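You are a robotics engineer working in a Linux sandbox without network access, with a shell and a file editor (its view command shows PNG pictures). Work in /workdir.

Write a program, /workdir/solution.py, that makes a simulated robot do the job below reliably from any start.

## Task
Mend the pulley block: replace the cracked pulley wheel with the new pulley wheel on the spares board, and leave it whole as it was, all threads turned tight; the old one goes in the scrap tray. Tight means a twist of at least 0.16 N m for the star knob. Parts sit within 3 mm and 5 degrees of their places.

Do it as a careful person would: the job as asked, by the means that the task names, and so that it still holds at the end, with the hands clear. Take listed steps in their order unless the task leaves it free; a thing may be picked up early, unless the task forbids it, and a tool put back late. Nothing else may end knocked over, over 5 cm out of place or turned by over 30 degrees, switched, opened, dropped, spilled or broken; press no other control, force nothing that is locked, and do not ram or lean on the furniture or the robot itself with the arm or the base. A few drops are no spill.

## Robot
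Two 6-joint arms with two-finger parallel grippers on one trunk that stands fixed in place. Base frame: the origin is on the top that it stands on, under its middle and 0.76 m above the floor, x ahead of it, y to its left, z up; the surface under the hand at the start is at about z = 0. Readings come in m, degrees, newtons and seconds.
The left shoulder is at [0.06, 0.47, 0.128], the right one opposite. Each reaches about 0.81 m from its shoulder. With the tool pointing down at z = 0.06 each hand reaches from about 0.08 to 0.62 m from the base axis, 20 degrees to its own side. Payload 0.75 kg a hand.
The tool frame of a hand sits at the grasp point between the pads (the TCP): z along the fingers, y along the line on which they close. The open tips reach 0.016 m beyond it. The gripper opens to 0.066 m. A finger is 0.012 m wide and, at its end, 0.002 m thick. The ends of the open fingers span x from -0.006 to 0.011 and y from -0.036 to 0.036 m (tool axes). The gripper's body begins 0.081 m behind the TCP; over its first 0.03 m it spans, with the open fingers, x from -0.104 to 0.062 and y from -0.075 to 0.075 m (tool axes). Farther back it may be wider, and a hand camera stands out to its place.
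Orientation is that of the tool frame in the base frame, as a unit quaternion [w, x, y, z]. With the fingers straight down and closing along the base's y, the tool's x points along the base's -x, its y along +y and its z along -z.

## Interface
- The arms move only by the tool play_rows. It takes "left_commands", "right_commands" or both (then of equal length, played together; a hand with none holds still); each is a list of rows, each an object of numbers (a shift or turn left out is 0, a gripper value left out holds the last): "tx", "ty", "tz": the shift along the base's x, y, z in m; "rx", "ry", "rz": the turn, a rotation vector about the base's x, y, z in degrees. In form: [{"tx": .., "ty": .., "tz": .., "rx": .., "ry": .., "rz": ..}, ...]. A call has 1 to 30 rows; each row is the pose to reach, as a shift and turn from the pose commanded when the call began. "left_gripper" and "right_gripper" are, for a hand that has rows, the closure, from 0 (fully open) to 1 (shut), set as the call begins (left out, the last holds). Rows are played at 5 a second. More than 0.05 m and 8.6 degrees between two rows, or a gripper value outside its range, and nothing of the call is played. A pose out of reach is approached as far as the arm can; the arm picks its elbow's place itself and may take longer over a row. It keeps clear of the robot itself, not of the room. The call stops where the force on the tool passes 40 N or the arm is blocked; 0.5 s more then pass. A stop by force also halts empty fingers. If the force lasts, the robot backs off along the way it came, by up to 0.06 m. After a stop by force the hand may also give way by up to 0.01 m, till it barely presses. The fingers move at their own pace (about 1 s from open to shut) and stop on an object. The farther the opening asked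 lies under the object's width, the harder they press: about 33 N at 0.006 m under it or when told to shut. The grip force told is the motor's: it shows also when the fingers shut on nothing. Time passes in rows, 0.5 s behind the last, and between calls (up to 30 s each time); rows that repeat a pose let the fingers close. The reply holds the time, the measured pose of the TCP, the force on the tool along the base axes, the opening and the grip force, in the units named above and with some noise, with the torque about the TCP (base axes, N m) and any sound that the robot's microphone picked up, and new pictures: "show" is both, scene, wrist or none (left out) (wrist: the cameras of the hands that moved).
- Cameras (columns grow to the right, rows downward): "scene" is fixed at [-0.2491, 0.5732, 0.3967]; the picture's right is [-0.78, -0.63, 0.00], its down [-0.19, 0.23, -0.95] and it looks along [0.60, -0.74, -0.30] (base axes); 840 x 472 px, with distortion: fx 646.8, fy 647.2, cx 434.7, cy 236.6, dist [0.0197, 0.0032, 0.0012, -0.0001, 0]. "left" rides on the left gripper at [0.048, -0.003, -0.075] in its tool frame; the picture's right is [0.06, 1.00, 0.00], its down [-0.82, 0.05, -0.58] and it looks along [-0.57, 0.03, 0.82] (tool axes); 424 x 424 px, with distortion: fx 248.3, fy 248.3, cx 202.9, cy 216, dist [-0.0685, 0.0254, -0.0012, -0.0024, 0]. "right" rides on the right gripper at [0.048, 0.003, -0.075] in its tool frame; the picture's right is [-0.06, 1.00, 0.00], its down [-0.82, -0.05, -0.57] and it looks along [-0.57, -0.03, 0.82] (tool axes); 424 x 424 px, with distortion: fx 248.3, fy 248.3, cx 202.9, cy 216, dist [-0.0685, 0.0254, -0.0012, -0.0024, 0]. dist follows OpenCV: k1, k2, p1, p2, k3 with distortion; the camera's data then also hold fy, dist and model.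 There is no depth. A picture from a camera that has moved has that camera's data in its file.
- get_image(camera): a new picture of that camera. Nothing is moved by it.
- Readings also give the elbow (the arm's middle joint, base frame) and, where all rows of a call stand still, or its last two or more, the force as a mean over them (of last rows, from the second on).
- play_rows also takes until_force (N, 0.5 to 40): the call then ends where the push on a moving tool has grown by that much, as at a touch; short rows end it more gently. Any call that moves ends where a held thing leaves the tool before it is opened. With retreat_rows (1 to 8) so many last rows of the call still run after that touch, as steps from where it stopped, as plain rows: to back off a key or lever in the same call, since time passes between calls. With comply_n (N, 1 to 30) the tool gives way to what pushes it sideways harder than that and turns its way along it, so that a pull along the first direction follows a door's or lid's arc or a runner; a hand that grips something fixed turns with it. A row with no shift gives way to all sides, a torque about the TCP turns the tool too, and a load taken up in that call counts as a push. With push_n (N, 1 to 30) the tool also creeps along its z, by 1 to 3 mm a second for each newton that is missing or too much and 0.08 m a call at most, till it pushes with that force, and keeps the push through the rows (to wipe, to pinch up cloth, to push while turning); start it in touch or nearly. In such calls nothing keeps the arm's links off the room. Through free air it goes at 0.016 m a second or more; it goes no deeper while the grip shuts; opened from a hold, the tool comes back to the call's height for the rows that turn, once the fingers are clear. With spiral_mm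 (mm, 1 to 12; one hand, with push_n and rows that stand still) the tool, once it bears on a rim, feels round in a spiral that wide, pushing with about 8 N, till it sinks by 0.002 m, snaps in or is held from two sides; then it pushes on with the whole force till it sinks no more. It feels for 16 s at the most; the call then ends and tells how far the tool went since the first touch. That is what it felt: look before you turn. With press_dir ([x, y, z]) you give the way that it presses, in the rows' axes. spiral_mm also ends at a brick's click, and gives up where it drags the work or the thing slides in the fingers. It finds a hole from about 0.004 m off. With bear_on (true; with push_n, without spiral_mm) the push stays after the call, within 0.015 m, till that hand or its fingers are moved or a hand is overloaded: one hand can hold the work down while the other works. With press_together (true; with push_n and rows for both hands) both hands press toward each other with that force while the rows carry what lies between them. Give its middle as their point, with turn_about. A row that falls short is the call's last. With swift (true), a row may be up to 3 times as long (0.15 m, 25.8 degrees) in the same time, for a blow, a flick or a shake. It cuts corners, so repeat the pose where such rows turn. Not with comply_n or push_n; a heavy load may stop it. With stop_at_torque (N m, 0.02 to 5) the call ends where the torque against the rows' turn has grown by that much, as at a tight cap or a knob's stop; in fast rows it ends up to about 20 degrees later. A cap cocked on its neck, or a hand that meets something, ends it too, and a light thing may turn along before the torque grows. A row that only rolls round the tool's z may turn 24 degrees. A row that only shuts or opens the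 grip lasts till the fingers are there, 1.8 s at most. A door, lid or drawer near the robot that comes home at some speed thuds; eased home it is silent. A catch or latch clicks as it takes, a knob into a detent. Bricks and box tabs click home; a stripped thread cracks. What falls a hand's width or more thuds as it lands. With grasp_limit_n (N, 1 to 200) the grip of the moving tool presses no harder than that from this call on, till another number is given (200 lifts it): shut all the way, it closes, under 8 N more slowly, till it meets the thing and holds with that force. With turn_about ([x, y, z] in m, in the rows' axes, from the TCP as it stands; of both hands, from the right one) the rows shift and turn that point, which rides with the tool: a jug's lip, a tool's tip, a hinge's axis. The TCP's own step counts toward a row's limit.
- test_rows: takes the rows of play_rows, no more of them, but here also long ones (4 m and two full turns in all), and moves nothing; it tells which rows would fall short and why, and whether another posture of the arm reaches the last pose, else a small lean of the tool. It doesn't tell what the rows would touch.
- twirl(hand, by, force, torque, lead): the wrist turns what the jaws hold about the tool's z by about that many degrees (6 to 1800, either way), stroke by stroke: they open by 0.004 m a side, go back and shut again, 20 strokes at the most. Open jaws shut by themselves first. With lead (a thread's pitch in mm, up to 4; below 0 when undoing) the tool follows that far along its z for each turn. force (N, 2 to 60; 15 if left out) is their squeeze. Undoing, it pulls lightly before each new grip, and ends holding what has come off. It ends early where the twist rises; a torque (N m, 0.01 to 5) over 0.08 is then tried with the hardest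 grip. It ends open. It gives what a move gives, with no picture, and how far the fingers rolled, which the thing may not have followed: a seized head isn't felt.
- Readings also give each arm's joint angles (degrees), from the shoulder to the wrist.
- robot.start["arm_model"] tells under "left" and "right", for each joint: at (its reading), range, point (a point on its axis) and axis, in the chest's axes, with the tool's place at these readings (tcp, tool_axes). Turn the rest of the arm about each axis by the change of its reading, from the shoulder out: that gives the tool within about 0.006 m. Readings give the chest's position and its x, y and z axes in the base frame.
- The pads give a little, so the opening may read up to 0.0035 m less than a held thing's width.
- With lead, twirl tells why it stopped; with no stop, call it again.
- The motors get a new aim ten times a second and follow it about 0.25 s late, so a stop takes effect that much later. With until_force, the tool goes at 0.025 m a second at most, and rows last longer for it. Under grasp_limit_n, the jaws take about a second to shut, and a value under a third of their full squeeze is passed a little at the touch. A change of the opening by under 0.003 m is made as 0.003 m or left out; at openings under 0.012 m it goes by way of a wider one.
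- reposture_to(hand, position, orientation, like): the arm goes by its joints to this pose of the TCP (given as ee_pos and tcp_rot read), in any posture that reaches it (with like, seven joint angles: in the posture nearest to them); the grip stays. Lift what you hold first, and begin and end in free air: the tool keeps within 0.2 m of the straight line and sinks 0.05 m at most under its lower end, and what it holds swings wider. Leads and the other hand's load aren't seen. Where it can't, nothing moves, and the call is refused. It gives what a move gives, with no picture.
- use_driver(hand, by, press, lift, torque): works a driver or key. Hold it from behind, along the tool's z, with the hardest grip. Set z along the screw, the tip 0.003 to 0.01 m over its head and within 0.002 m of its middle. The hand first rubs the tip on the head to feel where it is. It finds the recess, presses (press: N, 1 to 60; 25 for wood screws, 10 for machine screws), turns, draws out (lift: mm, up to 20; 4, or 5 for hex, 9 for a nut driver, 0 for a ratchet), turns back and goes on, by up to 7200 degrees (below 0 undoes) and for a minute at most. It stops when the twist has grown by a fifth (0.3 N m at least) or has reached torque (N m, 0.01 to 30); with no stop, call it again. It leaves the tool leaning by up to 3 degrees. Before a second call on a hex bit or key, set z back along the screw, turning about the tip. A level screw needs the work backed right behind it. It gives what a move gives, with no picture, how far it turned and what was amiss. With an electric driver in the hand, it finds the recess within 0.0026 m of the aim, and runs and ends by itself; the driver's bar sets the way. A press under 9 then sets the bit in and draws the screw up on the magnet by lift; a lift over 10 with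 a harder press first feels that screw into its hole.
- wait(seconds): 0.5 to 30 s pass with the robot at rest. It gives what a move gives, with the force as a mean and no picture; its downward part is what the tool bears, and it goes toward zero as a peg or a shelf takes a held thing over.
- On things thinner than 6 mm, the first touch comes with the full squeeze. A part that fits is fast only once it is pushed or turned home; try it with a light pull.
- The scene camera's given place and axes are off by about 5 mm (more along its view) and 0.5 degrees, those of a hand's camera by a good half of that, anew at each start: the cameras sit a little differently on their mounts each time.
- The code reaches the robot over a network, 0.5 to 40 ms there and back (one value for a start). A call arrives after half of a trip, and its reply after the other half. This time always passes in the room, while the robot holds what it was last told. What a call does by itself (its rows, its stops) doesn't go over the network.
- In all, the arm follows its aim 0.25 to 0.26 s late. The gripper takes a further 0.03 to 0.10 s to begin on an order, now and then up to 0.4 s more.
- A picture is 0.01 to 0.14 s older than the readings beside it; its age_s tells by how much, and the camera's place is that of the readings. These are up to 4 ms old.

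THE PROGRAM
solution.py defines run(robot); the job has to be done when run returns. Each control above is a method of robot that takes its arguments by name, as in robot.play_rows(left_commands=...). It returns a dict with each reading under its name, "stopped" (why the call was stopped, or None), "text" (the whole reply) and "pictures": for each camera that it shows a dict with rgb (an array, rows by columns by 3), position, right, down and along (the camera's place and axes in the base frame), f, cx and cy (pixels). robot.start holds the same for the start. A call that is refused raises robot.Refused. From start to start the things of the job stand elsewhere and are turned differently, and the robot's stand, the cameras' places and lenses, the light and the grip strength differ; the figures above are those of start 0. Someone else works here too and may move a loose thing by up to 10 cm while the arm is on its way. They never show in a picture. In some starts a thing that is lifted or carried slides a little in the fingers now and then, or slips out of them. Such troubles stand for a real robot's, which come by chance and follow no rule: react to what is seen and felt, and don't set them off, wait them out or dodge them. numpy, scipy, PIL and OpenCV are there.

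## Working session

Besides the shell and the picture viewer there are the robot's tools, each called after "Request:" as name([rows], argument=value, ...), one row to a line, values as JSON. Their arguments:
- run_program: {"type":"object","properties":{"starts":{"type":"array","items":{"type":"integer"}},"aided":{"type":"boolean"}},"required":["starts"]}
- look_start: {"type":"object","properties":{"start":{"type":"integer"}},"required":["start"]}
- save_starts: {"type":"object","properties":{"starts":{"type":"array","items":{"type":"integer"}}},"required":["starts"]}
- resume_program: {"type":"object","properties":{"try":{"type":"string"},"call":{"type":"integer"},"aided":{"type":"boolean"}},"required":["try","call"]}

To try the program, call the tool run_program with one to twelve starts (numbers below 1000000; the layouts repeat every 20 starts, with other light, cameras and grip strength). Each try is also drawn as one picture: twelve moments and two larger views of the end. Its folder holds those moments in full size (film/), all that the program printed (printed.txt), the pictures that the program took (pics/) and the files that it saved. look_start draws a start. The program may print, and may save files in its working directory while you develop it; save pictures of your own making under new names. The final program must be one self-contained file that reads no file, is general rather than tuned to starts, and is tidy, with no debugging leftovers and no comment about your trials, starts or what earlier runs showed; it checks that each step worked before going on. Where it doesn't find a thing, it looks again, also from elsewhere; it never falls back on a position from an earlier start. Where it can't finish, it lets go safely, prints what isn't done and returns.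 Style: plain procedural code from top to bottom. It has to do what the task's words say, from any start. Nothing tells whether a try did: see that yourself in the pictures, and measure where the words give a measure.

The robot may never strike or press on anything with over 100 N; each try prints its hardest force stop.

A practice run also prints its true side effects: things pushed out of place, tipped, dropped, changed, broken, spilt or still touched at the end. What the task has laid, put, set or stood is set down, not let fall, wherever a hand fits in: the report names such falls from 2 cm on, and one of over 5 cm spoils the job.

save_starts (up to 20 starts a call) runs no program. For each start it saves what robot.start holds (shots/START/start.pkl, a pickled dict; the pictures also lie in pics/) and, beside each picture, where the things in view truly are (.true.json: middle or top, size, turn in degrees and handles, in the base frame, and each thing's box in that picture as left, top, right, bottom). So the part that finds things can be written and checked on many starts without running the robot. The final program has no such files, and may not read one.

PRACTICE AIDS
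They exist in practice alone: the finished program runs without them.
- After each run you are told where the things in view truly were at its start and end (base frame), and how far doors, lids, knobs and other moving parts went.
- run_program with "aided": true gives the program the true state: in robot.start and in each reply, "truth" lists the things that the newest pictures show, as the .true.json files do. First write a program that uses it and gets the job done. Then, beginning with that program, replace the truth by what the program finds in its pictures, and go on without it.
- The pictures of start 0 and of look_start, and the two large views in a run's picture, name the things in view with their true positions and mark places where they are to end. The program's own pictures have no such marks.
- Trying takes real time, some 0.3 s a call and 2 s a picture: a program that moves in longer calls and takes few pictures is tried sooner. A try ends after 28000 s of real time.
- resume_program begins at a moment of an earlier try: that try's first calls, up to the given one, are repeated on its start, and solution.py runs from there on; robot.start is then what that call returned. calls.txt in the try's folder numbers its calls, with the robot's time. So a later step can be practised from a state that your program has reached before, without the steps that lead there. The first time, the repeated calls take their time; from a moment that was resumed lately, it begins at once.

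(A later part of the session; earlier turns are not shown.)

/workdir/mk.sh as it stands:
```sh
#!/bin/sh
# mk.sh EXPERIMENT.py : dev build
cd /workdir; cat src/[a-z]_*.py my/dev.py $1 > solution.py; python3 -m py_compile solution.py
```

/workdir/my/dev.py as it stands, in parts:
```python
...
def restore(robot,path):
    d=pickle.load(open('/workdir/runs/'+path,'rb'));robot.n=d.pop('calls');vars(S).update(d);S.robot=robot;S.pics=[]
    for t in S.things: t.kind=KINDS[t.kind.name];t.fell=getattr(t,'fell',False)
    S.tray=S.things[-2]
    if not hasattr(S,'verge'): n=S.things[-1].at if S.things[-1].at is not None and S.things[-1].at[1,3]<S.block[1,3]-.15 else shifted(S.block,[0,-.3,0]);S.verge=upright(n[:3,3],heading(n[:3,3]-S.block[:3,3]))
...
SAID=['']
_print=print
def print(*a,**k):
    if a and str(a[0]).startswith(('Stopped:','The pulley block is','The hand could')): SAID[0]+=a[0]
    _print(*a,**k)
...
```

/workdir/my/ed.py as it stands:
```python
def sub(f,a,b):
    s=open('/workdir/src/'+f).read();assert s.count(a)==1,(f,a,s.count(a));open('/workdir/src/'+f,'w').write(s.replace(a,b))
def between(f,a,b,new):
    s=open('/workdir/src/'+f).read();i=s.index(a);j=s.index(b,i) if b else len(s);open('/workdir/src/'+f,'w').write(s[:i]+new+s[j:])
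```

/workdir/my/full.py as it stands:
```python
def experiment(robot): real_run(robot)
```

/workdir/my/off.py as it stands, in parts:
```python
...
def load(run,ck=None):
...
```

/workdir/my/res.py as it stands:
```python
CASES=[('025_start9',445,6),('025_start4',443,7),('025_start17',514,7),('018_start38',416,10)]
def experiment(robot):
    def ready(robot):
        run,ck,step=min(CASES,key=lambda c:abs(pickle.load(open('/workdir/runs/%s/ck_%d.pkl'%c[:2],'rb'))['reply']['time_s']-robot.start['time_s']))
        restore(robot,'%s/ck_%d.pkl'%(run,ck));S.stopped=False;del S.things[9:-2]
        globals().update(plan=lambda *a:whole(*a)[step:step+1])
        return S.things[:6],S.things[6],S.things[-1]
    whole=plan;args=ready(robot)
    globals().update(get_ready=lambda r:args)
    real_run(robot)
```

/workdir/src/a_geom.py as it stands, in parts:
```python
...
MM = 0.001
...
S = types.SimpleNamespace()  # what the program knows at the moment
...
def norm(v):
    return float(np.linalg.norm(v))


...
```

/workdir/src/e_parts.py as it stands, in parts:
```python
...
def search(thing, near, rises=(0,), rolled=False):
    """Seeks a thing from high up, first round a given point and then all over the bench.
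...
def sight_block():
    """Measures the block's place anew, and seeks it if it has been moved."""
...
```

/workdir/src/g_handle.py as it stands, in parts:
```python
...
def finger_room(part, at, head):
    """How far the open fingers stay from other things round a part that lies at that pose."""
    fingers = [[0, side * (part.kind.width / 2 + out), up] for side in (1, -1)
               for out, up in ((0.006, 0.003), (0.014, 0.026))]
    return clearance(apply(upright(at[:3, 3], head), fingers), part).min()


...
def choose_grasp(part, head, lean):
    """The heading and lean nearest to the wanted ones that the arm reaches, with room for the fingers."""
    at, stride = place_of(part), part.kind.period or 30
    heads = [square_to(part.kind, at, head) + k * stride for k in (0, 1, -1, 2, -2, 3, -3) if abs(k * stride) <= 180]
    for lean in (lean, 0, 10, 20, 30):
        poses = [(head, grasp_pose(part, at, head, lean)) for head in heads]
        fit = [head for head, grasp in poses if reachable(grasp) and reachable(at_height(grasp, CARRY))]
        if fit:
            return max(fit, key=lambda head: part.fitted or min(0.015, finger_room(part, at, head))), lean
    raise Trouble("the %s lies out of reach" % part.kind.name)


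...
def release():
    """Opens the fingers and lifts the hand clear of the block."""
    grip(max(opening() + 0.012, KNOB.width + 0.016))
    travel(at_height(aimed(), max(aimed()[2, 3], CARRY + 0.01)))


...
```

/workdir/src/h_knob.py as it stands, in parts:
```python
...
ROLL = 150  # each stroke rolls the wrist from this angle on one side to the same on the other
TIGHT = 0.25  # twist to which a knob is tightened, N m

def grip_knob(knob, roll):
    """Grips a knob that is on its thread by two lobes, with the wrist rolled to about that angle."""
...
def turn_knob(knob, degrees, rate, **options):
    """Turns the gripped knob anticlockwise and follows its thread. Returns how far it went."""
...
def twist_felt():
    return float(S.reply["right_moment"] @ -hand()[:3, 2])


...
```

```bash
cd /workdir; python3 - <<'E'
import sys; sys.path.insert(0,'my')
from ed import *
sub('g_handle.py','''            return max(fit, key=lambda head: part.fitted or min(0.015, finger_room(part, at, head))), lean
''','''            rooms = [0 if part.fitted else min(15, round(finger_room(part, at, head) / MM)) for head in fit]
            return fit[np.argmax(rooms)], lean
''')
E
grep -v '^ *$' runs/032_start118/printed.txt | awk '$1>=360 && $1<=425' | grep -E "find|check_hold|take_anew|line_up" | cut -c1-200; echo;  grep -v '^ *$' runs/032_start123/printed.txt | awk '$1>=535 && $1<=592' | grep -E "find|check_hold|take_anew|line_up|comes" | cut -c1-200
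```

```text
   362 find(cover plate, pic, <[ 173.7 -240.3   -0.5] y62 t0.0>, 0.01) -> <[ 174.2 -240.3   -0.8] y62 t0.1> 84 0.90 true-est [ 1.8 -0.7  0.8] yaw -118.0 tilt 0
  368 find(cover plate, pic, <[ 174.7 -239.9   13.8] y62 t0.5>, 0.008, 6) -> <[ 174.8 -239.5   13.4] y62 t0.3> 71 0.88 true-est [ 2.2 -1.5  0.6] yaw -118.0 tilt 0
 368 check_hold(cover plate) -> pic <[ 3.6  0.1 18.7] y-180 t179.8>
  368 > line_up(cover plate, 0, 0)
    370 find(cover plate, pic, <[ 248.3 -305.9   86.3] y62 t0.1>, 0.008, 6) -> <[ 248.6 -305.2   82.5] y62 t0.5> 68 0.81 true-est [ 1.3 -2.8  1.5] yaw -118.0 tilt 0
   370 check_hold(cover plate) -> pic <[ 2.8  0.1 22.5] y-180 t179.6>
   370 > take_anew(cover plate)
      372 find(cover plate, pic, <[ 174.9 -239.7   38.1] y62 t0.1>, 0.008, 6) -> <[ 174.8 -239.7   37.9] y62 t0.1> 66 0.79 true-est [ 2.2 -2.3  1.1] yaw -118.0 tilt 0
     372 check_hold(cover plate) -> pic <[ 2.8  0.1 22.6] y-180 t179.5>
      378 find(cover plate, pic, <[ 175.5 -239.    -0. ] y62 t0.0>, 0.02, 12) -> <[ 174.6 -239.8   -0.3] y62 t0.0> 112 1.00 true-est [ 2.4 -1.2  0.3] yaw -118.0 tilt 0
      382 find(cover plate, pic, <[ 174.6 -239.8   -0.3] y62 t0.0>, 0.02, 12) -> <[ 174.4 -239.7   -0.6] y62 t0.0> 112 1.00 true-est [ 2.6 -1.3  0.6] yaw -118.0 tilt 0
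      386 find(cover plate, pic, <[ 174.4 -239.7   -0.6] y62 t0.0>, 0.01) -> <[ 174.3 -240.1   -0.9] y62 t0.1> 82 0.87 true-est [ 2.7 -0.9  0.9] yaw -118.0 tilt 0
     394 find(cover plate, pic, <[ 174.4 -239.6   14.2] y62 t0.3>, 0.008, 6) -> <[ 174.3 -239.5   13.8] y62 t0.1> 75 0.89 true-est [ 2.6 -0.5  1.2] yaw -118.0 tilt 0
    394 check_hold(cover plate) -> pic <[ 2.6  0.1 20. ] y-180 t179.7>
    396 find(cover plate, pic, <[ 247.6 -307.    88. ] y62 t0.1>, 0.008, 6) -> <[ 247.4 -307.6   85.9] y62 t0.2> 71 0.86 true-est [ 2.6 -0.4  1.1] yaw -118.0 tilt 0
   396 check_hold(cover plate) -> pic <[ 3.2  0.1 22.1] y-180 t179.6>
   396 > take_anew(cover plate)
      398 find(cover plate, pic, <[ 175.1 -239.1   37.2] y62 t0.1>, 0.008, 6) -> <[ 175.3 -238.8   36.9] y62 t0.0> 69 0.82 true-est [ 2.7 -0.2  1.1] yaw -118.0 tilt 1
     398 check_hold(cover plate) -> pic <[ 2.8  0.1 22.4] y-180 t179.5>
      404 find(cover plate, pic, <[ 175.2 -239.2    0. ] y62 t0.0>, 0.02, 12) -> <[ 174.6 -239.    -0.3] y62 t0.0> 112 1.00 true-est [ 2.4 -1.   0.3] yaw -118.0 tilt 0
      408 find(cover plate, pic, <[ 174.6 -239.    -0.3] y62 t0.0>, 0.02, 12) -> <[ 175.  -238.9   -0.6] y62 t0.1> 112 1.00 true-est [ 2.  -1.1  0.6] yaw -118.0 tilt 0
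      412 find(cover plate, pic, <[ 175.  -238.9   -0.6] y62 t0.1>, 0.01) -> <[ 174.8 -239.2   -0.9] y62 t0.1> 85 0.90 true-est [ 2.2 -0.8  0.9] yaw -118.0 tilt 0
     420 find(cover plate, pic, <[ 174.5 -238.8   14. ] y62 t0.5>, 0.008, 6) -> <[ 174.6 -238.5   13.9] y62 t0.2> 73 0.87 true-est [ 2.4 -0.5  1.1] yaw -118.0 tilt 0
    420 check_hold(cover plate) -> pic <[ 2.5  0.1 19.2] y-180 t179.7>
    422 find(cover plate, pic, <[ 248.5 -307.    88.3] y62 t0.2>, 0.008, 6) -> <[ 248.5 -307.1   88.2] y62 t0.3> 70 0.83 true-est [ 2.5 -0.9  0.8] yaw -118.0 tilt 0
   422 check_hold(cover plate) -> pic <[ 2.6  0.1 19.3] y-180 t179.6>

   535 find(star knob, pic, <[267.9 -63.6  -0.2] y121 t0.0>, 0.02, 30) -> <[267.3 -63.9  -0.4] y121 t0.1> 69 0.91 true-est [ 6.6 -2.1  0.6] yaw 31.0 tilt 0
   539 find(star knob, pic, <[267.3 -63.9  -0.4] y121 t0.1>, 0.01) -> <[267.7 -63.3  -0.4] y121 t0.1> 67 0.88 true-est [ 6.3 -2.7  0.7] yaw 31.0 tilt 0
  549 find(star knob, pic, <[268.  -62.6  13.5] y121 t0.3>, 0.008, 6) -> <[267.9 -62.8  13.8] y121 t0.3> 54 0.87 true-est [ 6.1 -2.1  0.5] yaw 31.0 tilt 0
 549 check_hold(star knob) -> pic <[ 0.9  0.3 18.4] y180 t179.8>
  549 > line_up(star knob, 122.8, 0)
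    552 find(star knob, pic, <[142.3 -47.7  88.6] y-116 t0.5>, 0.008, 6) -> <[142.4 -47.5  88.8] y-116 t0.5> 57 0.92 true-est [ 5.6 -1.6 -0.5] yaw 154.0 tilt 0
   552 check_hold(star knob) -> pic <[ 1.2  0.3 18.2] y180 t179.7>
   552 > take_anew(star knob)
      555 find(star knob, pic, <[266.4 -64.1  42.3] y121 t0.1>, 0.008, 6) -> <[266.4 -64.1  42.1] y121 t0.1> 55 0.89 true-est [ 6.6 -1.9 -0.9] yaw 30.0 tilt 1
     555 check_hold(star knob) -> pic <[ 1.2  0.3 18.3] y180 t179.8>
      561 find(star knob, pic, <[264.8 -64.7   0. ] y121 t0.0>, 0.02, 30) -> <[264.5 -64.5  -0.2] y120 t0.0> 72 0.95 true-est [ 6.5 -1.5  0.4] yaw 31.0 tilt 0
      565 find(star knob, pic, <[264.5 -64.5  -0.2] y120 t0.0>, 0.02, 30) -> <[264.6 -64.2  -0.4] y122 t0.1> 69 0.91 true-est [ 6.4 -1.8  0.6] yaw 31.0 tilt 0
      569 find(star knob, pic, <[264.6 -64.2  -0.4] y122 t0.1>, 0.01) -> None 
      571 find(star knob, pic, <[264.6 -64.2  -0.4] y122 t0.1>, 0.02, 30) -> None 
       573 find(star knob, pic, <[264.6 -64.2   0. ] y0 t0.0>, 0.2, 180, 0.0024, 0.4, [..], [..]) -> <[334.4 -14.5  -0.1] y15 t0.0> 69 0.91 true-est [ 6.6 -2.5  0.4] yaw 44.0 tilt 0
       575 find(star knob, pic, <[334.4 -14.5  -0.1] y15 t0.0>, 0.02, 30) -> <[334.1 -14.6  -0.3] y14 t0.0> 72 0.95 true-est [ 6.9 -2.4  0.6] yaw 44.0 tilt 0
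      579 find(star knob, pic, <[334.1 -14.6  -0.3] y14 t0.0>, 0.01) -> <[334.7 -14.4  -0.3] y15 t0.1> 65 0.86 true-est [ 6.3 -2.6  0.5] yaw 44.0 tilt 0
     590 find(star knob, pic, <[334.1 -15.5  15.4] y135 t0.8>, 0.008, 6) -> <[333.7 -15.4  15.5] y135 t0.8> 58 0.87 true-est [ 7.2 -2.7 -0.2] yaw 44.0 tilt 1
    590 check_hold(star knob) -> pic <[ 0.3  0.2 21.4] y180 t179.8>
```

```bash
cd /workdir; cat my/r.sh; ls runs/032_start121/ck_* runs/032_start118/ck_* | sed 's/.*start//' | sort -t_ -k2 -n | tail -4 | tr '\n' ' '; cat > my/e30.py <<'E'
def experiment(robot):
    for run in ('032_start121','032_start118'):
        f=sorted(glob.glob('/workdir/runs/%s/ck_*.pkl'%run),key=lambda f:int(f.split('_')[-1][:-4]))[-1]
        if norm(np.array(pickle.load(open(f,'rb'))['reply']['right_ee_pos'])-robot.start['right_ee_pos'])<0.004: break
    restore(robot,f.split('runs/')[1]);out=[]
    for knob in S.things[:2]:
        sight_block();grip_knob(knob,ROLL);row=[];q0=S.q[5]
        for k in range(16):
            turn_knob(knob,2.5 if k<12 else 8,2.5);row.append('%.0f:%.2f'%(q0-S.q[5],twist_felt()))
        release();out.append(' '.join(row))
    SAID[0]='';_print('RESULT',run);[_print('RESULT',o) for o in out]
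E
./mk.sh my/e30.py
```

```text
#!/bin/sh
# r.sh RUN CALL STEP [extra.py] : dev build that resumes the job at a checkpoint
cd /workdir; cat > my/res.py <<F
def experiment(robot):
    def ready(robot):
        restore(robot,'$1/ck_$2.pkl');S.stopped=False
        return S.things[:6],S.things[6],S.things[-1]
    whole=plan
    globals().update(get_ready=ready,plan=lambda *a:whole(*a)[$3])
    real_run(robot)
F
./mk.sh "$4 my/res.py"
121/ck_532.pkl 118/ck_581.pkl 121/ck_623.pkl 118/ck_676.pkl 
```

Request:
resume_program(try="032_start121", call=623)

```text
start 121: the program ran to its end; ended at 1436 s after 60 calls; force stops 0; side effects: none; picture: runs/033_start121/film.png
truly, at the start (base frame, m): pulley bracket middle [0.23, -0.156, 0.038], turned -111.0 degrees; brass spacer middle [0.248, -0.109, 0.046], turned -111.0 degrees; pulley wheel middle [0.248, -0.109, 0.031], turned -111.0 degrees; nylon washer middle [0.248, -0.109, 0.062], turned -111.0 degrees; brass spacer middle [0.212, -0.203, 0.046], turned -111.0 degrees; pulley wheel middle [0.268, -0.458, 0.019], turned -143.0 degrees; nylon washer middle [0.212, -0.203, 0.062], turned -111.0 degrees; cover plate middle [0.23, -0.156, 0.054], turned -111.0 degrees; star knob middle [0.248, -0.109, 0.079], turned -111.0 degrees; star knob middle [0.212, -0.203, 0.079], turned -111.0 degrees; cracked pulley wheel middle [0.212, -0.203, 0.031], turned -111.0 degrees; scrap top [0.265, 0.069, 0.004], turned -100.0 degrees; table box left latch middle [0.337, -0.577, 0.119], turned to 148.0 degrees (shut 0.0, open 150.0); scrap tray middle [0.265, 0.069, 0.016], turned -100.0 degrees; spares board middle [0.309, -0.442, 0.011], turned -89.0 degrees; pulley block leaflet middle [0.501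, -0.302, 0.133], turned -92.0 degrees
truly, at the end (base frame, m): pulley bracket middle [0.224, -0.163, 0.038], turned -112.0 degrees; brass spacer middle [0.243, -0.117, 0.046], turned -112.0 degrees; pulley wheel middle [0.243, -0.117, 0.031], turned -112.0 degrees; nylon washer middle [0.243, -0.117, 0.062], turned -113.0 degrees; brass spacer middle [0.206, -0.209, 0.046], turned -112.0 degrees; pulley wheel middle [0.206, -0.209, 0.031], turned -173.0 degrees; nylon washer middle [0.206, -0.209, 0.062], turned -112.0 degrees; cover plate middle [0.224, -0.163, 0.054], turned -112.0 degrees; star knob middle [0.243, -0.117, 0.079], turned -152.0 degrees; star knob middle [0.206, -0.21, 0.079], turned -152.0 degrees; cracked pulley wheel middle [0.259, 0.055, 0.014], turned -110.0 degrees; scrap top [0.265, 0.069, 0.004], turned -100.0 degrees; scrap tray middle [0.265, 0.069, 0.016], turned -100.0 degrees; pulley block leaflet middle [0.501, -0.302, 0.133], turned -92.0 degrees; spares board middle [0.309, -0.442, 0.011], turned -89.0 degrees; shorts middle [0.539, 0.509, 0.01], its own corners (two of the hem, then the upper outer ends) [[0.277, 0.606, 0.002], [0.327, 0.375, 0.002], [0.792, 0.438, 0.014], [0.737, 0.636, 0.002]], the middle of its top edge [0.772, 0.519, 0.006], 49% lying open
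truly, parts that move: table box left latch turns from 0 (shut) to 150 (open) degrees: 148 at the start, 148 to 148 on the way, 148 at the end
                                                                                                                                                                                                                                                                                                                                                                                                                                                                                                                                                                                                                                                                                                                                                                                                                                                                                                                                                                                                                                                                                                                                                                                                                                                                                                                                                                                                                                                                                                                                                                                                                                                                                                                                                                                                                                                                                                                                                                                                                                                                                                                                                                                                                                                                                                                                                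                                                                                                                                                                                                                
done 
calls 683 real 66 sim 1435.9
```

Request:
resume_program(try="032_start118", call=676)

```text
start 118: the program ran to its end; ended at 1594 s after 62 calls; force stops 0; side effects: none; picture: runs/034_start118/film.png
truly, at the start (base frame, m): pulley bracket middle [0.259, -0.304, 0.038], turned -118.0 degrees; pulley wheel middle [0.283, -0.26, 0.031], turned -118.0 degrees; nylon washer middle [0.283, -0.26, 0.062], turned -118.0 degrees; pulley wheel middle [0.311, -0.596, 0.019], turned -154.0 degrees; nylon washer middle [0.236, -0.349, 0.062], turned -118.0 degrees; cover plate middle [0.259, -0.304, 0.054], turned -118.0 degrees; star knob middle [0.283, -0.26, 0.079], turned -118.0 degrees; star knob middle [0.236, -0.349, 0.079], turned -118.0 degrees; cracked pulley wheel middle [0.236, -0.349, 0.031], turned -118.0 degrees; scrap top [0.269, -0.03, 0.004], turned -93.0 degrees; sports vest middle [0.47, 0.507, 0.037], its own corners (two of the hem, then the upper outer ends) [[0.264, 0.547, 0.002], [0.693, 0.484, 0.009], [0.563, 0.515, 0.041], [0.338, 0.548, 0.04]], the middle of its top edge [0.446, 0.521, 0.072], 30% lying open; table box left latch middle [0.287, -0.677, 0.119], turned to 148.0 degrees (shut 0.0, open 150.0); shorts middle [0.489, 0.409, 0.01], its own corners (two of the hem, then the upper outer ends) [[0.227, 0.506, 0.002], [0.277, 0.275, 0.002], [0.742, 0.338, 0.014], [0.687, 0.536, 0.002]], the middle of its top edge [0.722, 0.42, 0.006], 49% lying open; spares board middle [0.253, -0.547, 0.011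], turned -87.0 degrees; pulley block leaflet middle [0.525, -0.298, 0.133], turned -99.0 degrees; tee shirt middle [0.486, 0.21, 0.022], its own corners (two of the hem, then the upper outer ends) [[0.741, 0.096, 0.003], [0.74, 0.259, 0.009], [0.396, 0.305, 0.035], [0.385, 0.103, 0.046]], the middle of its top edge [0.265, 0.214, 0.008], 34% lying open
truly, at the end (base frame, m): pulley bracket middle [0.247, -0.31, 0.038], turned -119.0 degrees; pulley wheel middle [0.271, -0.266, 0.031], turned -119.0 degrees; nylon washer middle [0.271, -0.266, 0.062], turned -119.0 degrees; pulley wheel middle [0.223, -0.353, 0.031], turned 166.0 degrees; nylon washer middle [0.222, -0.353, 0.062], turned -119.0 degrees; cover plate middle [0.246, -0.309, 0.054], turned -119.0 degrees; star knob middle [0.271, -0.266, 0.079], turned -178.0 degrees; star knob middle [0.222, -0.353, 0.079], turned -179.0 degrees; cracked pulley wheel middle [0.262, -0.043, 0.014], turned -115.0 degrees; scrap top [0.269, -0.03, 0.004], turned -93.0 degrees; sports vest middle [0.47, 0.507, 0.037], its own corners (two of the hem, then the upper outer ends) [[0.264, 0.547, 0.002], [0.693, 0.484, 0.009], [0.563, 0.515, 0.041], [0.338, 0.548, 0.04]], the middle of its top edge [0.446, 0.521, 0.072], 30% lying open; pulley block leaflet middle [0.525, -0.298, 0.133], turned -99.0 degrees; scrap tray middle [0.269, -0.03, 0.016], turned -93.0 degrees; shorts middle [0.489, 0.409, 0.01], its own corners (two of the hem, then the upper outer ends) [[0.227, 0.506, 0.002], [0.277, 0.275, 0.002], [0.742, 0.338, 0.014], [0.687, 0.536, 0.002]], the middle of its top edge [0.722, 0.42, 0.006], 49% lying open; spares board middle [0.253, -0.547, 0.011], turned -87.0 degrees; tee shirt middle [0.486, 0.21, 0.022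], its own corners (two of the hem, then the upper outer ends) [[0.741, 0.096, 0.003], [0.74, 0.259, 0.009], [0.396, 0.305, 0.035], [0.385, 0.103, 0.046]], the middle of its top edge [0.265, 0.214, 0.008], 34% lying open
truly, parts that move: table box left latch turns from 0 (shut) to 150 (open) degrees: 148 at the start, 148 to 148 on the way, 148 at the end; table box carry handle turns from 0 (shut) to 92 (open) degrees: -0 at the start, -0 to -0 on the way, -0 at the end
                                                                                                                                                                                                                                                                                                                                                                                                                                                                                                                                                                                                                                                                                                                                                                                                                                                                                                                                                                                                                                                                                                                                                                                                                                                                                                                                                                                                                                                                                                                                                                                                                                                                                                                                                                                                                                                                                                                                                                                             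                                                                                                                                                                                                                                                                                                                                                                                                                                                                                                                                                                   
done 
calls 738 real 59 sim 1594.3
```

```bash
cd /workdir; grep -h RESULT runs/033_start121/printed.txt runs/034_start118/printed.txt; python3 - <<'E'
import re,glob
for f in sorted(glob.glob('runs/032_*/printed.txt')+glob.glob('runs/026_*/printed.txt')):
    L=[l for l in open(f) if l.strip()];out=[]
    for i,l in enumerate(L):
        if '> screw_home' in l:
            blk=[]
            for k in L[i+1:]:
                if 'release()' in k: break
                m=re.search(r'turn_knob\(star knob, (\S+), (\d+)\) -> (\S+) .*M\[(.*?)\]',k)
                if m: blk.append((float(m.group(1)),int(m.group(2)),float(m.group(3)),float(m.group(4).split(',')[2])))
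            if blk:
                idle=[b[3] for b in blk if b[1]>3][:-1]
                out.append('idle %.2f end %s'%(sorted(idle)[len(idle)//2],[b[3] for b in blk[-3:]]))
    print(f.split('/')[1][9:],' | '.join(out))
E
```

```text
RESULT 032_start121
RESULT 1:-0.26 4:-0.29 7:-0.16 9:-0.19 12:-0.09 15:-0.11 17:-0.03 20:-0.06 22:-0.03 25:0.00 27:-0.03 30:-0.04 38:-0.04 46:-0.06 54:-0.05 62:-0.08
RESULT 2:-0.32 4:-0.30 7:-0.29 9:-0.21 12:-0.17 15:-0.10 17:-0.10 20:-0.02 22:-0.08 25:-0.03 27:-0.10 30:-0.03 38:-0.05 46:-0.04 54:-0.04 62:-0.10
RESULT 032_start118
RESULT 2:-0.27 4:-0.26 7:-0.27 9:-0.22 12:-0.15 14:-0.12 17:-0.09 20:-0.07 23:-0.05 25:-0.05 27:-0.09 30:-0.12 38:-0.01 46:-0.04 53:-0.10 61:-0.04
RESULT 1:-0.33 4:-0.30 7:-0.26 9:-0.27 12:-0.24 14:-0.26 17:-0.19 19:-0.14 22:-0.10 25:-0.10 27:-0.04 29:-0.09 38:-0.09 46:-0.08 54:-0.13 62:-0.02
103 idle 0.07 end [0.4, 0.35, 0.34] | idle 0.09 end [0.5, 0.42, 0.44]
104 idle 0.06 end [0.35, 0.38, 0.32] | idle 0.05 end [0.33, 0.32, 0.33]
105 idle 0.10 end [0.55, 0.55, 0.52] | idle 0.09 end [0.57, 0.52, 0.51]
106 idle 0.07 end [0.34, 0.34, 0.33] | idle 0.08 end [0.39, 0.34, 0.32]
107 idle 0.04 end [0.34, 0.32, 0.3] | idle 0.07 end [0.38, 0.33, 0.41]
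108 idle 0.05 end [0.38, 0.41, 0.36] | idle 0.05 end [0.32, 0.3, 0.31]
109 idle 0.04 end [0.4, 0.37, 0.4] | idle 0.07 end [0.4, 0.39, 0.37]
110 idle 0.09 end [0.37, 0.38, 0.37] | idle 0.12 end [0.45, 0.45, 0.42]
111 idle 0.10 end [0.4, 0.36, 0.37] | idle 0.08 end [0.4, 0.35, 0.32]
112 idle 0.04 end [0.3, 0.29, 0.31] | idle 0.01 end [0.33, 0.34, 0.33]
113 idle 0.05 end [0.32, 0.31, 0.31] | idle 0.09 end [0.42, 0.42, 0.4]
114 idle 0.07 end [0.41, 0.34, 0.33] | idle 0.08 end [0.37, 0.37, 0.37]
115 idle 0.06 end [0.36, 0.36, 0.32] | idle 0.02 end [0.35, 0.3, 0.31]
116 idle 0.05 end [0.33, 0.35, 0.33] | idle 0.09 end [0.34, 0.36, 0.35]
117 idle 0.03 end [0.33, 0.34, 0.32] | idle 0.03 end [0.36, 0.29, 0.29]
118 idle 0.06 end [0.34, 0.32, 0.31] | idle 0.04 end [0.32, 0.31, 0.33]
119 
120 idle 0.07 end [0.43, 0.43, 0.37] | idle 0.08 end [0.54, 0.49, 0.48]
121 idle 0.08 end [0.36, 0.32, 0.34] | idle 0.03 end [0.3, 0.29, 0.34]
122 idle 0.09 end [0.49, 0.45, 0.44] | idle 0.06 end [0.35, 0.4, 0.32]
123 idle 0.04 end [0.29, 0.34, 0.3] | idle 0.04 end [0.38, 0.36, 0.29]
124 idle 0.07 end [0.38, 0.35, 0.34] | idle 0.07 end [0.4, 0.39, 0.41]
125 idle 0.10 end [0.47, 0.42, 0.42] | idle 0.07 end [0.42, 0.37, 0.36]
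126 idle 0.02 end [0.31, 0.31, 0.3] | idle 0.06 end [0.45, 0.45, 0.43]
```

```bash
cd /workdir; sed -i 's/^TIGHT = 0.25 /TIGHT = 0.27 /' src/h_knob.py; ./mk.sh my/full.py; rm -rf src_v5; cp -r src src_v5
```

```text
(no output)
```

Request:
run_program(starts=[119,127,128,129,130,131,132,133,134,135,136,137], aided=true)

```text
start 119: the program ran to its end; ended at 767 s after 365 calls; force stops 0; side effects: none; picture: runs/035_start119/film.png
truly, at the start (base frame, m): pulley bracket middle [0.212, -0.085, 0.038], turned -65.0 degrees; pulley wheel middle [0.191, -0.039, 0.031], turned -65.0 degrees; nylon washer middle [0.191, -0.039, 0.062], turned -65.0 degrees; pulley wheel middle [0.218, -0.368, 0.019], turned 178.0 degrees; nylon washer middle [0.233, -0.13, 0.062], turned -65.0 degrees; cover plate middle [0.212, -0.085, 0.054], turned -65.0 degrees; star knob middle [0.191, -0.039, 0.079], turned -65.0 degrees; star knob middle [0.233, -0.13, 0.079], turned -65.0 degrees; cracked pulley wheel middle [0.233, -0.13, 0.031], turned -65.0 degrees; scrap top [0.201, 0.149, 0.004], turned -99.0 degrees; pulley block leaflet middle [0.481, -0.068, 0.133], turned -80.0 degrees; scrap tray middle [0.201, 0.149, 0.016], turned -99.0 degrees; spares board middle [0.253, -0.409, 0.011], turned -84.0 degrees; tee shirt middle [0.486, 0.36, 0.022], its own corners (two of the hem, then the upper outer ends) [[0.741, 0.246, 0.003], [0.741, 0.408, 0.009], [0.396, 0.455, 0.035], [0.385, 0.253, 0.046]], the middle of its top edge [0.265, 0.364, 0.008], 34% lying open; table box left latch middle [0.287, -0.527, 0.119], turned to 148.0 degrees (shut 0.0, open 150.0)
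truly, at the end (base frame, m): pulley bracket middle [0.208, -0.088, 0.038], turned -65.0 degrees; brass spacer middle [0.187, -0.043, 0.046], turned -65.0 degrees; pulley wheel middle [0.187, -0.043, 0.031], turned -65.0 degrees; nylon washer middle [0.27, -0.253, 0.004], turned -65.0 degrees; pulley wheel middle [0.229, -0.133, 0.031], turned -154.0 degrees; nylon washer middle [0.214, -0.252, 0.004], turned -65.0 degrees; cover plate middle [0.136, -0.159, 0.004], turned -65.0 degrees; star knob middle [0.305, -0.072, 0.013], turned 24.0 degrees; star knob middle [0.279, -0.007, 0.013], turned 85.0 degrees; cracked pulley wheel middle [0.195, 0.135, 0.014], turned -104.0 degrees; scrap top [0.2, 0.148, 0.004], turned -98.0 degrees; spares board middle [0.253, -0.409, 0.011], turned -84.0 degrees; pulley block leaflet middle [0.481, -0.068, 0.133], turned -80.0 degrees; table box left latch middle [0.287, -0.527, 0.119], turned to 148.0 degrees (shut 0.0, open 150.0); tee shirt middle [0.486, 0.36, 0.022], its own corners (two of the hem, then the upper outer ends) [[0.741, 0.246, 0.003], [0.741, 0.408, 0.009], [0.396, 0.455, 0.035], [0.385, 0.253, 0.046]], the middle of its top edge [0.265, 0.364, 0.008], 34% lying open; shorts middle [0.489, 0.559, 0.01], its own corners (two of the hem, then the upper outer ends) [[0.227, 0.656, 0.002], [0.277, 0.425, 0.002], [0.742, 0.488, 0.014], [0.687, 0.686, 0.002]], the middle of its top edge [0.722, 0.569, 0.006], 49% lying open
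truly, parts that move: table box left latch turns from 0 (shut) to 150 (open) degrees: 148 at the start, 148 to 148 on the way, 148 at the end; table box right latch turns from 0 (shut) to 150 (open) degrees: 148 at the start, 148 to 148 on the way, 148 at the end
                                                                                                                                                                                                                                                                                                                                                                                                                                                                                                                                                                                                                                                                                                                                                                                                                                                                                                                                                                                                                                                                                                                                                                                                                                                                                                                                                                                                                                                                                                                                                                                                                                                                                                                                                                                                                                                                                                                                                                                                                                                                                                                                                                                                                      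                                                                                                                                                                                    
done Stopped: the spacer was not found. Not done: put on the spacer, put on the cover plate, put on the washer, put on the washer, screw on the star knob, 
calls 365 real 433 sim 767.3

start 127: the program ran to its end; ended at 1408 s after 647 calls; force stops 0; side effects: none; picture: runs/035_start127/film.png
truly, at the start (base frame, m): pulley bracket middle [0.253, -0.234, 0.038], turned -109.0 degrees; pulley wheel middle [0.27, -0.187, 0.031], turned -109.0 degrees; nylon washer middle [0.27, -0.187, 0.062], turned -109.0 degrees; pulley wheel middle [0.289, -0.507, 0.017], turned 156.0 degrees; nylon washer middle [0.237, -0.282, 0.062], turned -109.0 degrees; cover plate middle [0.253, -0.234, 0.054], turned -109.0 degrees; star knob middle [0.27, -0.187, 0.079], turned -109.0 degrees; star knob middle [0.237, -0.282, 0.079], turned -109.0 degrees; cracked pulley wheel middle [0.237, -0.282, 0.031], turned -109.0 degrees; scrap top [0.328, 0.001, 0.004], turned -89.0 degrees; table box left latch middle [0.337, -0.577, 0.119], turned to 148.0 degrees (shut 0.0, open 150.0); spares board middle [0.296, -0.436, 0.011], turned -91.0 degrees; sports vest middle [0.52, 0.607, 0.037], its own corners (two of the hem, then the upper outer ends) [[0.314, 0.647, 0.002], [0.743, 0.584, 0.009], [0.614, 0.615, 0.041], [0.388, 0.648, 0.04]], the middle of its top edge [0.496, 0.621, 0.072], 30% lying open; shorts middle [0.539, 0.509, 0.01], its own corners (two of the hem, then the upper outer ends) [[0.277, 0.606, 0.002], [0.327, 0.375, 0.002], [0.792, 0.438, 0.014], [0.737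, 0.636, 0.002]], the middle of its top edge [0.772, 0.519, 0.006], 49% lying open; tee shirt middle [0.536, 0.31, 0.022], its own corners (two of the hem, then the upper outer ends) [[0.791, 0.196, 0.003], [0.791, 0.358, 0.009], [0.446, 0.405, 0.035], [0.435, 0.203, 0.046]], the middle of its top edge [0.315, 0.314, 0.008], 34% lying open; pulley block leaflet middle [0.577, -0.185, 0.133], turned -106.0 degrees
truly, at the end (base frame, m): pulley bracket middle [0.24, -0.243, 0.038], turned -109.0 degrees; pulley wheel middle [0.257, -0.196, 0.031], turned -109.0 degrees; nylon washer middle [0.257, -0.196, 0.062], turned -109.0 degrees; pulley wheel middle [0.224, -0.29, 0.031], turned 130.0 degrees; nylon washer middle [0.224, -0.29, 0.062], turned -111.0 degrees; cover plate middle [0.24, -0.243, 0.054], turned -109.0 degrees; star knob middle [0.257, -0.196, 0.079], turned 134.0 degrees; star knob middle [0.223, -0.291, 0.079], turned 125.0 degrees; cracked pulley wheel middle [0.32, -0.013, 0.014], turned -119.0 degrees; scrap top [0.328, 0.001, 0.004], turned -89.0 degrees; sports vest middle [0.52, 0.607, 0.037], its own corners (two of the hem, then the upper outer ends) [[0.314, 0.647, 0.002], [0.743, 0.584, 0.009], [0.614, 0.615, 0.041], [0.388, 0.648, 0.04]], the middle of its top edge [0.496, 0.621, 0.072], 30% lying open; shorts middle [0.539, 0.509, 0.01], its own corners (two of the hem, then the upper outer ends) [[0.277, 0.606, 0.002], [0.327, 0.375, 0.002], [0.792, 0.438, 0.014], [0.737, 0.636, 0.002]], the middle of its top edge [0.772, 0.519, 0.006], 49% lying open; spares board middle [0.295, -0.436, 0.011], turned -92.0 degrees; pulley block leaflet middle [0.577, -0.185, 0.133], turned -106.0 degrees; tee shirt middle [0.536, 0.31, 0.022],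 its own corners (two of the hem, then the upper outer ends) [[0.791, 0.196, 0.003], [0.791, 0.358, 0.009], [0.446, 0.405, 0.035], [0.435, 0.203, 0.046]], the middle of its top edge [0.315, 0.314, 0.008], 34% lying open; scrap tray middle [0.328, 0.001, 0.016], turned -89.0 degrees
truly, parts that move: table box left latch turns from 0 (shut) to 150 (open) degrees: 148 at the start, 148 to 148 on the way, 148 at the end
                                                                                                                                                                                                                                                                                                                                                                                                                                                                                                                                                                                                                                                                                                                                                                                                                                                                                                                                                                                                                                                                                                                                                                                                                                                                                                                                                                                                                                                                                                                                                                                                                                                                                                                                                                                                                                                                                                                                                                                                                                                     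                                                                                                                                                                                                                                                                                                                                                                                                                                 
done The pulley block is mended, and the cracked wheel lies in the scrap tray.
calls 647 real 863 sim 1407.6

start 128: the program ran to its end; ended at 1496 s after 681 calls; force stops 0; side effects: none; picture: runs/035_start128/film.png
truly, at the start (base frame, m): pulley bracket middle [0.216, -0.08, 0.038], turned -134.0 degrees; pulley wheel middle [0.25, -0.044, 0.031], turned -134.0 degrees; nylon washer middle [0.25, -0.044, 0.062], turned -134.0 degrees; pulley wheel middle [0.221, -0.402, 0.019], turned 41.0 degrees; nylon washer middle [0.181, -0.116, 0.062], turned -134.0 degrees; cover plate middle [0.216, -0.08, 0.054], turned -134.0 degrees; star knob middle [0.25, -0.044, 0.079], turned -134.0 degrees; star knob middle [0.181, -0.116, 0.079], turned -134.0 degrees; cracked pulley wheel middle [0.181, -0.116, 0.031], turned -134.0 degrees; scrap top [0.232, 0.149, 0.004], turned -92.0 degrees; scrap tray middle [0.232, 0.149, 0.016], turned -92.0 degrees; pulley block leaflet middle [0.513, -0.174, 0.133], turned -102.0 degrees; spares board middle [0.253, -0.378, 0.011], turned -99.0 degrees; table box left latch middle [0.287, -0.527, 0.119], turned to 148.0 degrees (shut 0.0, open 150.0); tee shirt middle [0.486, 0.36, 0.022], its own corners (two of the hem, then the upper outer ends) [[0.741, 0.246, 0.003], [0.74, 0.409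, 0.009], [0.396, 0.455, 0.035], [0.385, 0.253, 0.046]], the middle of its top edge [0.265, 0.364, 0.008], 34% lying open
truly, at the end (base frame, m): pulley bracket middle [0.212, -0.088, 0.038], turned -135.0 degrees; pulley wheel middle [0.248, -0.053, 0.031], turned -135.0 degrees; nylon washer middle [0.247, -0.053, 0.062], turned -135.0 degrees; pulley wheel middle [0.177, -0.123, 0.031], turned 14.0 degrees; nylon washer middle [0.177, -0.123, 0.062], turned -135.0 degrees; cover plate middle [0.212, -0.088, 0.054], turned -135.0 degrees; star knob middle [0.248, -0.053, 0.079], turned 84.0 degrees; star knob middle [0.177, -0.123, 0.079], turned 93.0 degrees; cracked pulley wheel middle [0.229, 0.136, 0.014], turned -105.0 degrees; scrap top [0.232, 0.149, 0.004], turned -92.0 degrees; pulley block leaflet middle [0.513, -0.174, 0.133], turned -102.0 degrees; spares board middle [0.253, -0.378, 0.011], turned -99.0 degrees; table box left latch middle [0.287, -0.527, 0.119], turned to 148.0 degrees (shut 0.0, open 150.0); tee shirt middle [0.486, 0.36, 0.022], its own corners (two of the hem, then the upper outer ends) [[0.741, 0.246, 0.003], [0.74, 0.409, 0.009], [0.396, 0.455, 0.035], [0.385, 0.253, 0.046]], the middle of its top edge [0.265, 0.364, 0.008], 34% lying open; shorts middle [0.489, 0.559, 0.01], its own corners (two of the hem, then the upper outer ends) [[0.227, 0.656, 0.002], [0.277, 0.425, 0.002], [0.742, 0.488, 0.014], [0.687, 0.686, 0.002]], the middle of its top edge [0.722, 0.57, 0.006], 49% lying open; sports vest middle [0.47, 0.657, 0.037], its own corners (two of the hem, then the upper outer ends) [[0.264, 0.697, 0.002], [0.693, 0.634, 0.009], [0.563, 0.665, 0.041], [0.338, 0.698, 0.04]], the middle of its top edge [0.446, 0.671,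 0.072], 30% lying open
truly, parts that move: table box left latch turns from 0 (shut) to 150 (open) degrees: 148 at the start, 148 to 148 on the way, 148 at the end
                                                                                                                                                                                                                                                                                                                                                                                                                                                                                                                                                                                                                                                                                                                                                                                                                                                                                                                                                                                                                                                                                                                                                                                                                                                                                                                                                                                                                                                                                                                                                                                                                                                                                                                                                                                                                                                                                                                                                                                                                                                                                                                                                                                                                                                                                                                        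                                                                                                                                                              
done The pulley block is mended, and the cracked wheel lies in the scrap tray.
calls 681 real 852 sim 1495.6

start 129: the program ran to its end; ended at 1524 s after 702 calls; force stops 0; side effects: none; picture: runs/035_start129/film.png
truly, at the start (base frame, m): pulley bracket middle [0.258, -0.071, 0.038], turned -37.0 degrees; pulley wheel middle [0.218, -0.041, 0.031], turned -37.0 degrees; nylon washer middle [0.218, -0.041, 0.062], turned -37.0 degrees; pulley wheel middle [0.334, -0.416, 0.019], turned -175.0 degrees; nylon washer middle [0.298, -0.101, 0.062], turned -37.0 degrees; cover plate middle [0.258, -0.071, 0.054], turned -37.0 degrees; star knob middle [0.218, -0.041, 0.079], turned -37.0 degrees; star knob middle [0.298, -0.101, 0.079], turned -37.0 degrees; cracked pulley wheel middle [0.298, -0.101, 0.031], turned -37.0 degrees; scrap top [0.322, 0.128, 0.004], turned -93.0 degrees; scrap tray middle [0.322, 0.128, 0.016], turned -93.0 degrees; pulley block leaflet middle [0.569, -0.009, 0.133], turned -98.0 degrees; spares board middle [0.296, -0.392, 0.011], turned -107.0 degrees; table box left latch middle [0.337, -0.527, 0.119], turned to 148.0 degrees (shut 0.0, open 150.0); tee shirt middle [0.536, 0.36, 0.022], its own corners (two of the hem, then the upper outer ends) [[0.791, 0.246, 0.003], [0.791, 0.408, 0.009], [0.446, 0.455, 0.035], [0.435, 0.253, 0.046]], the middle of its top edge [0.315, 0.364, 0.008], 34% lying open
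truly, at the end (base frame, m): pulley bracket middle [0.251, -0.082, 0.038], turned -37.0 degrees; pulley wheel middle [0.211, -0.052, 0.031], turned -37.0 degrees; nylon washer middle [0.211, -0.052, 0.062], turned -37.0 degrees; pulley wheel middle [0.291, -0.111, 0.031], turned -125.0 degrees; nylon washer middle [0.29, -0.112, 0.062], turned -37.0 degrees; cover plate middle [0.25, -0.082, 0.054], turned -37.0 degrees; star knob middle [0.211, -0.052, 0.079], turned -148.0 degrees; star knob middle [0.291, -0.112, 0.079], turned -170.0 degrees; cracked pulley wheel middle [0.316, 0.113, 0.014], turned -114.0 degrees; scrap top [0.322, 0.128, 0.004], turned -93.0 degrees; spares board middle [0.296, -0.392, 0.011], turned -107.0 degrees; table box left latch middle [0.337, -0.527, 0.119], turned to 148.0 degrees (shut 0.0, open 150.0); tee shirt middle [0.536, 0.36, 0.022], its own corners (two of the hem, then the upper outer ends) [[0.791, 0.246, 0.003], [0.791, 0.408, 0.009], [0.446, 0.455, 0.035], [0.435, 0.253, 0.046]], the middle of its top edge [0.315, 0.364, 0.008], 34% lying open; pulley block leaflet middle [0.569, -0.009, 0.133], turned -98.0 degrees; shorts middle [0.539, 0.559, 0.01], its own corners (two of the hem, then the upper outer ends) [[0.277, 0.656, 0.002], [0.327, 0.425, 0.002], [0.792, 0.488, 0.014], [0.737, 0.686, 0.002]], the middle of its top edge [0.772, 0.569, 0.006], 49% lying open; scrap tray middle [0.322, 0.128, 0.016], turned -93.0 degrees
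truly, parts that move: table box left latch turns from 0 (shut) to 150 (open) degrees: 148 at the start, 148 to 148 on the way, 148 at the end; table box carry handle turns from 0 (shut) to 92 (open) degrees: -0 at the start, -0 to -0 on the way, -0 at the end
                                                                                                                                                                                                                                                                                                                                                                                                                                                                                                                                                                                                                                                                                                                                                                                                                                                                                                                                                                                                                                                                                                                                                                                                                                                                                                                                                                                                                                                                                                                                                                                                                                                                                                                                                                                                                                                                                                                                                                                                                                                                                                                                                                                                                          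                                                                                                                                                                                                                                                            
done The pulley block is mended, and the cracked wheel lies in the scrap tray.
calls 702 real 856 sim 1524.4

start 130: the program ran to its end; ended at 30 s after 14 calls; force stops 0; side effects: none; picture: runs/035_start130/film.png
truly, at the start (base frame, m): pulley bracket middle [0.313, -0.142, 0.038], turned -85.0 degrees; pulley wheel middle [0.309, -0.092, 0.031], turned -85.0 degrees; nylon washer middle [0.309, -0.092, 0.062], turned -85.0 degrees; pulley wheel middle [0.304, -0.434, 0.019], turned -35.0 degrees; nylon washer middle [0.317, -0.192, 0.062], turned -85.0 degrees; cover plate middle [0.313, -0.142, 0.054], turned -85.0 degrees; star knob middle [0.309, -0.092, 0.079], turned -85.0 degrees; star knob middle [0.317, -0.192, 0.079], turned -85.0 degrees; cracked pulley wheel middle [0.317, -0.192, 0.031], turned -85.0 degrees; scrap top [0.318, 0.128, 0.004], turned -121.0 degrees; scrap tray middle [0.318, 0.128, 0.016], turned -121.0 degrees; table box left latch middle [0.337, -0.527, 0.119], turned to 148.0 degrees (shut 0.0, open 150.0); spares board middle [0.307, -0.382, 0.011], turned -108.0 degrees; pulley block leaflet middle [0.571, -0.238, 0.133], turned -100.0 degrees
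truly, at the end (base frame, m): pulley bracket middle [0.313, -0.142, 0.038], turned -85.0 degrees; pulley wheel middle [0.309, -0.092, 0.031], turned -85.0 degrees; nylon washer middle [0.309, -0.092, 0.062], turned -85.0 degrees; pulley wheel middle [0.304, -0.434, 0.019], turned -35.0 degrees; nylon washer middle [0.317, -0.192, 0.062], turned -85.0 degrees; cover plate middle [0.313, -0.142, 0.054], turned -85.0 degrees; star knob middle [0.309, -0.092, 0.079], turned -85.0 degrees; star knob middle [0.317, -0.192, 0.079], turned -85.0 degrees; cracked pulley wheel middle [0.317, -0.192, 0.031], turned -85.0 degrees; scrap top [0.318, 0.128, 0.004], turned -121.0 degrees; spares board middle [0.307, -0.382, 0.011], turned -108.0 degrees; pulley block leaflet middle [0.571, -0.238, 0.133], turned -100.0 degrees; table box left latch middle [0.337, -0.527, 0.119], turned to 148.0 degrees (shut 0.0, open 150.0); tee shirt middle [0.536, 0.36, 0.022], its own corners (two of the hem, then the upper outer ends) [[0.791, 0.246, 0.003], [0.79, 0.409, 0.009], [0.446, 0.455, 0.035], [0.435, 0.253, 0.046]], the middle of its top edge [0.315, 0.364, 0.008], 34% lying open; shorts middle [0.539, 0.559, 0.01], its own corners (two of the hem, then the upper outer ends) [[0.277, 0.656, 0.002], [0.327, 0.425, 0.002], [0.792, 0.488, 0.014], [0.737, 0.686, 0.002]], the middle of its top edge [0.772, 0.57, 0.006], 49% lying open; scrap tray middle [0.318, 0.128, 0.016], turned -121.0 degrees
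truly, parts that move: table box left latch turns from 0 (shut) to 150 (open) degrees: 148 at the start, 148 to 148 on the way, 148 at the end
                                                                                                                                                                                                                                                                                                                                                                                                                                                                                                                                                                                                                                                                                                                                                                                                                                                                                                                                                                                                                                                                                                                                                                                                                                                                                                                                                                                                                                                                                                                                                                                                                                                                                                                                                                                                                                                                                                                                                                                                                                                                                                                                                                                                                                                                                                                                                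                                                                                                                                                  
done Stopped: the pulley block was not found. Not done: the whole job.
calls 14 real 15 sim 29.7

start 131: the program ran to its end; ended at 1346 s after 631 calls; force stops 0; side effects: none; picture: runs/035_start131/film.png
truly, at the start (base frame, m): pulley bracket middle [0.286, -0.15, 0.038], turned -131.0 degrees; brass spacer middle [0.319, -0.112, 0.046], turned -131.0 degrees; pulley wheel middle [0.319, -0.112, 0.031], turned -131.0 degrees; nylon washer middle [0.319, -0.112, 0.062], turned -131.0 degrees; brass spacer middle [0.253, -0.188, 0.046], turned -131.0 degrees; pulley wheel middle [0.325, -0.383, 0.018], turned 16.0 degrees; nylon washer middle [0.253, -0.188, 0.062], turned -131.0 degrees; cover plate middle [0.286, -0.15, 0.054], turned -131.0 degrees; star knob middle [0.319, -0.112, 0.079], turned -131.0 degrees; star knob middle [0.253, -0.188, 0.079], turned -131.0 degrees; cracked pulley wheel middle [0.253, -0.188, 0.031], turned -131.0 degrees; scrap top [0.255, 0.085, 0.004], turned -77.0 degrees; table box left latch middle [0.337, -0.577, 0.119], turned to 148.0 degrees (shut 0.0, open 150.0); spares board middle [0.307, -0.444, 0.011], turned -111.0 degrees; sports vest middle [0.52, 0.607, 0.037], its own corners (two of the hem, then the upper outer ends) [[0.314, 0.647, 0.002], [0.743, 0.584, 0.009], [0.614, 0.615, 0.041], [0.388, 0.648, 0.04]], the middle of its top edge [0.496, 0.621, 0.072], 30% lying open; shorts middle [0.539, 0.509, 0.01], its own corners (two of the hem, then the upper outer ends) [[0.277, 0.606, 0.002], [0.327, 0.375, 0.002], [0.792, 0.438,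 0.014], [0.737, 0.636, 0.002]], the middle of its top edge [0.772, 0.519, 0.006], 49% lying open
truly, at the end (base frame, m): pulley bracket middle [0.276, -0.155, 0.038], turned -133.0 degrees; brass spacer middle [0.31, -0.119, 0.046], turned -133.0 degrees; pulley wheel middle [0.31, -0.119, 0.031], turned -133.0 degrees; nylon washer middle [0.31, -0.119, 0.062], turned -133.0 degrees; brass spacer middle [0.242, -0.192, 0.046], turned -133.0 degrees; pulley wheel middle [0.242, -0.191, 0.031], turned -35.0 degrees; nylon washer middle [0.242, -0.192, 0.062], turned -133.0 degrees; cover plate middle [0.275, -0.156, 0.054], turned -133.0 degrees; star knob middle [0.31, -0.119, 0.079], turned 130.0 degrees; star knob middle [0.242, -0.192, 0.079], turned 132.0 degrees; cracked pulley wheel middle [0.249, 0.071, 0.014], turned -109.0 degrees; scrap top [0.255, 0.085, 0.004], turned -77.0 degrees; sports vest middle [0.52, 0.607, 0.037], its own corners (two of the hem, then the upper outer ends) [[0.314, 0.647, 0.002], [0.743, 0.584, 0.009], [0.614, 0.615, 0.041], [0.388, 0.648, 0.04]], the middle of its top edge [0.496, 0.621, 0.072], 30% lying open; spares board middle [0.307, -0.444, 0.011], turned -111.0 degrees; shorts middle [0.539, 0.509, 0.01], its own corners (two of the hem, then the upper outer ends) [[0.277, 0.606, 0.002], [0.327, 0.375, 0.002], [0.792, 0.438, 0.014], [0.737, 0.636, 0.002]], the middle of its top edge [0.772, 0.519, 0.006], 49% lying open; pulley block leaflet middle [0.579, -0.183, 0.133], turned -80.0 degrees
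truly, parts that move: table box left latch turns from 0 (shut) to 150 (open) degrees: 148 at the start, 148 to 148 on the way, 148 at the end
                                                                                                                                                                                                                                                                                                                                                                                                                                                                                                                                                                                                                                                                                                                                                                                                                                                                                                                                                                                                                                                                                                                                                                                                                                                                                                                                                                                                                                                                                                                                                                                                                                                                                                                                                                                                                                                                                                                                                                                                                                                                                                                                                                                                                                                                                                                                                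                                                                                                                                      
done The pulley block is mended, and the cracked wheel lies in the scrap tray.
calls 631 real 788 sim 1345.5

start 132: the program ran to its end; ended at 793 s after 379 calls; force stops 1, the hardest at 43 N; side effects: none; picture: runs/035_start132/film.png
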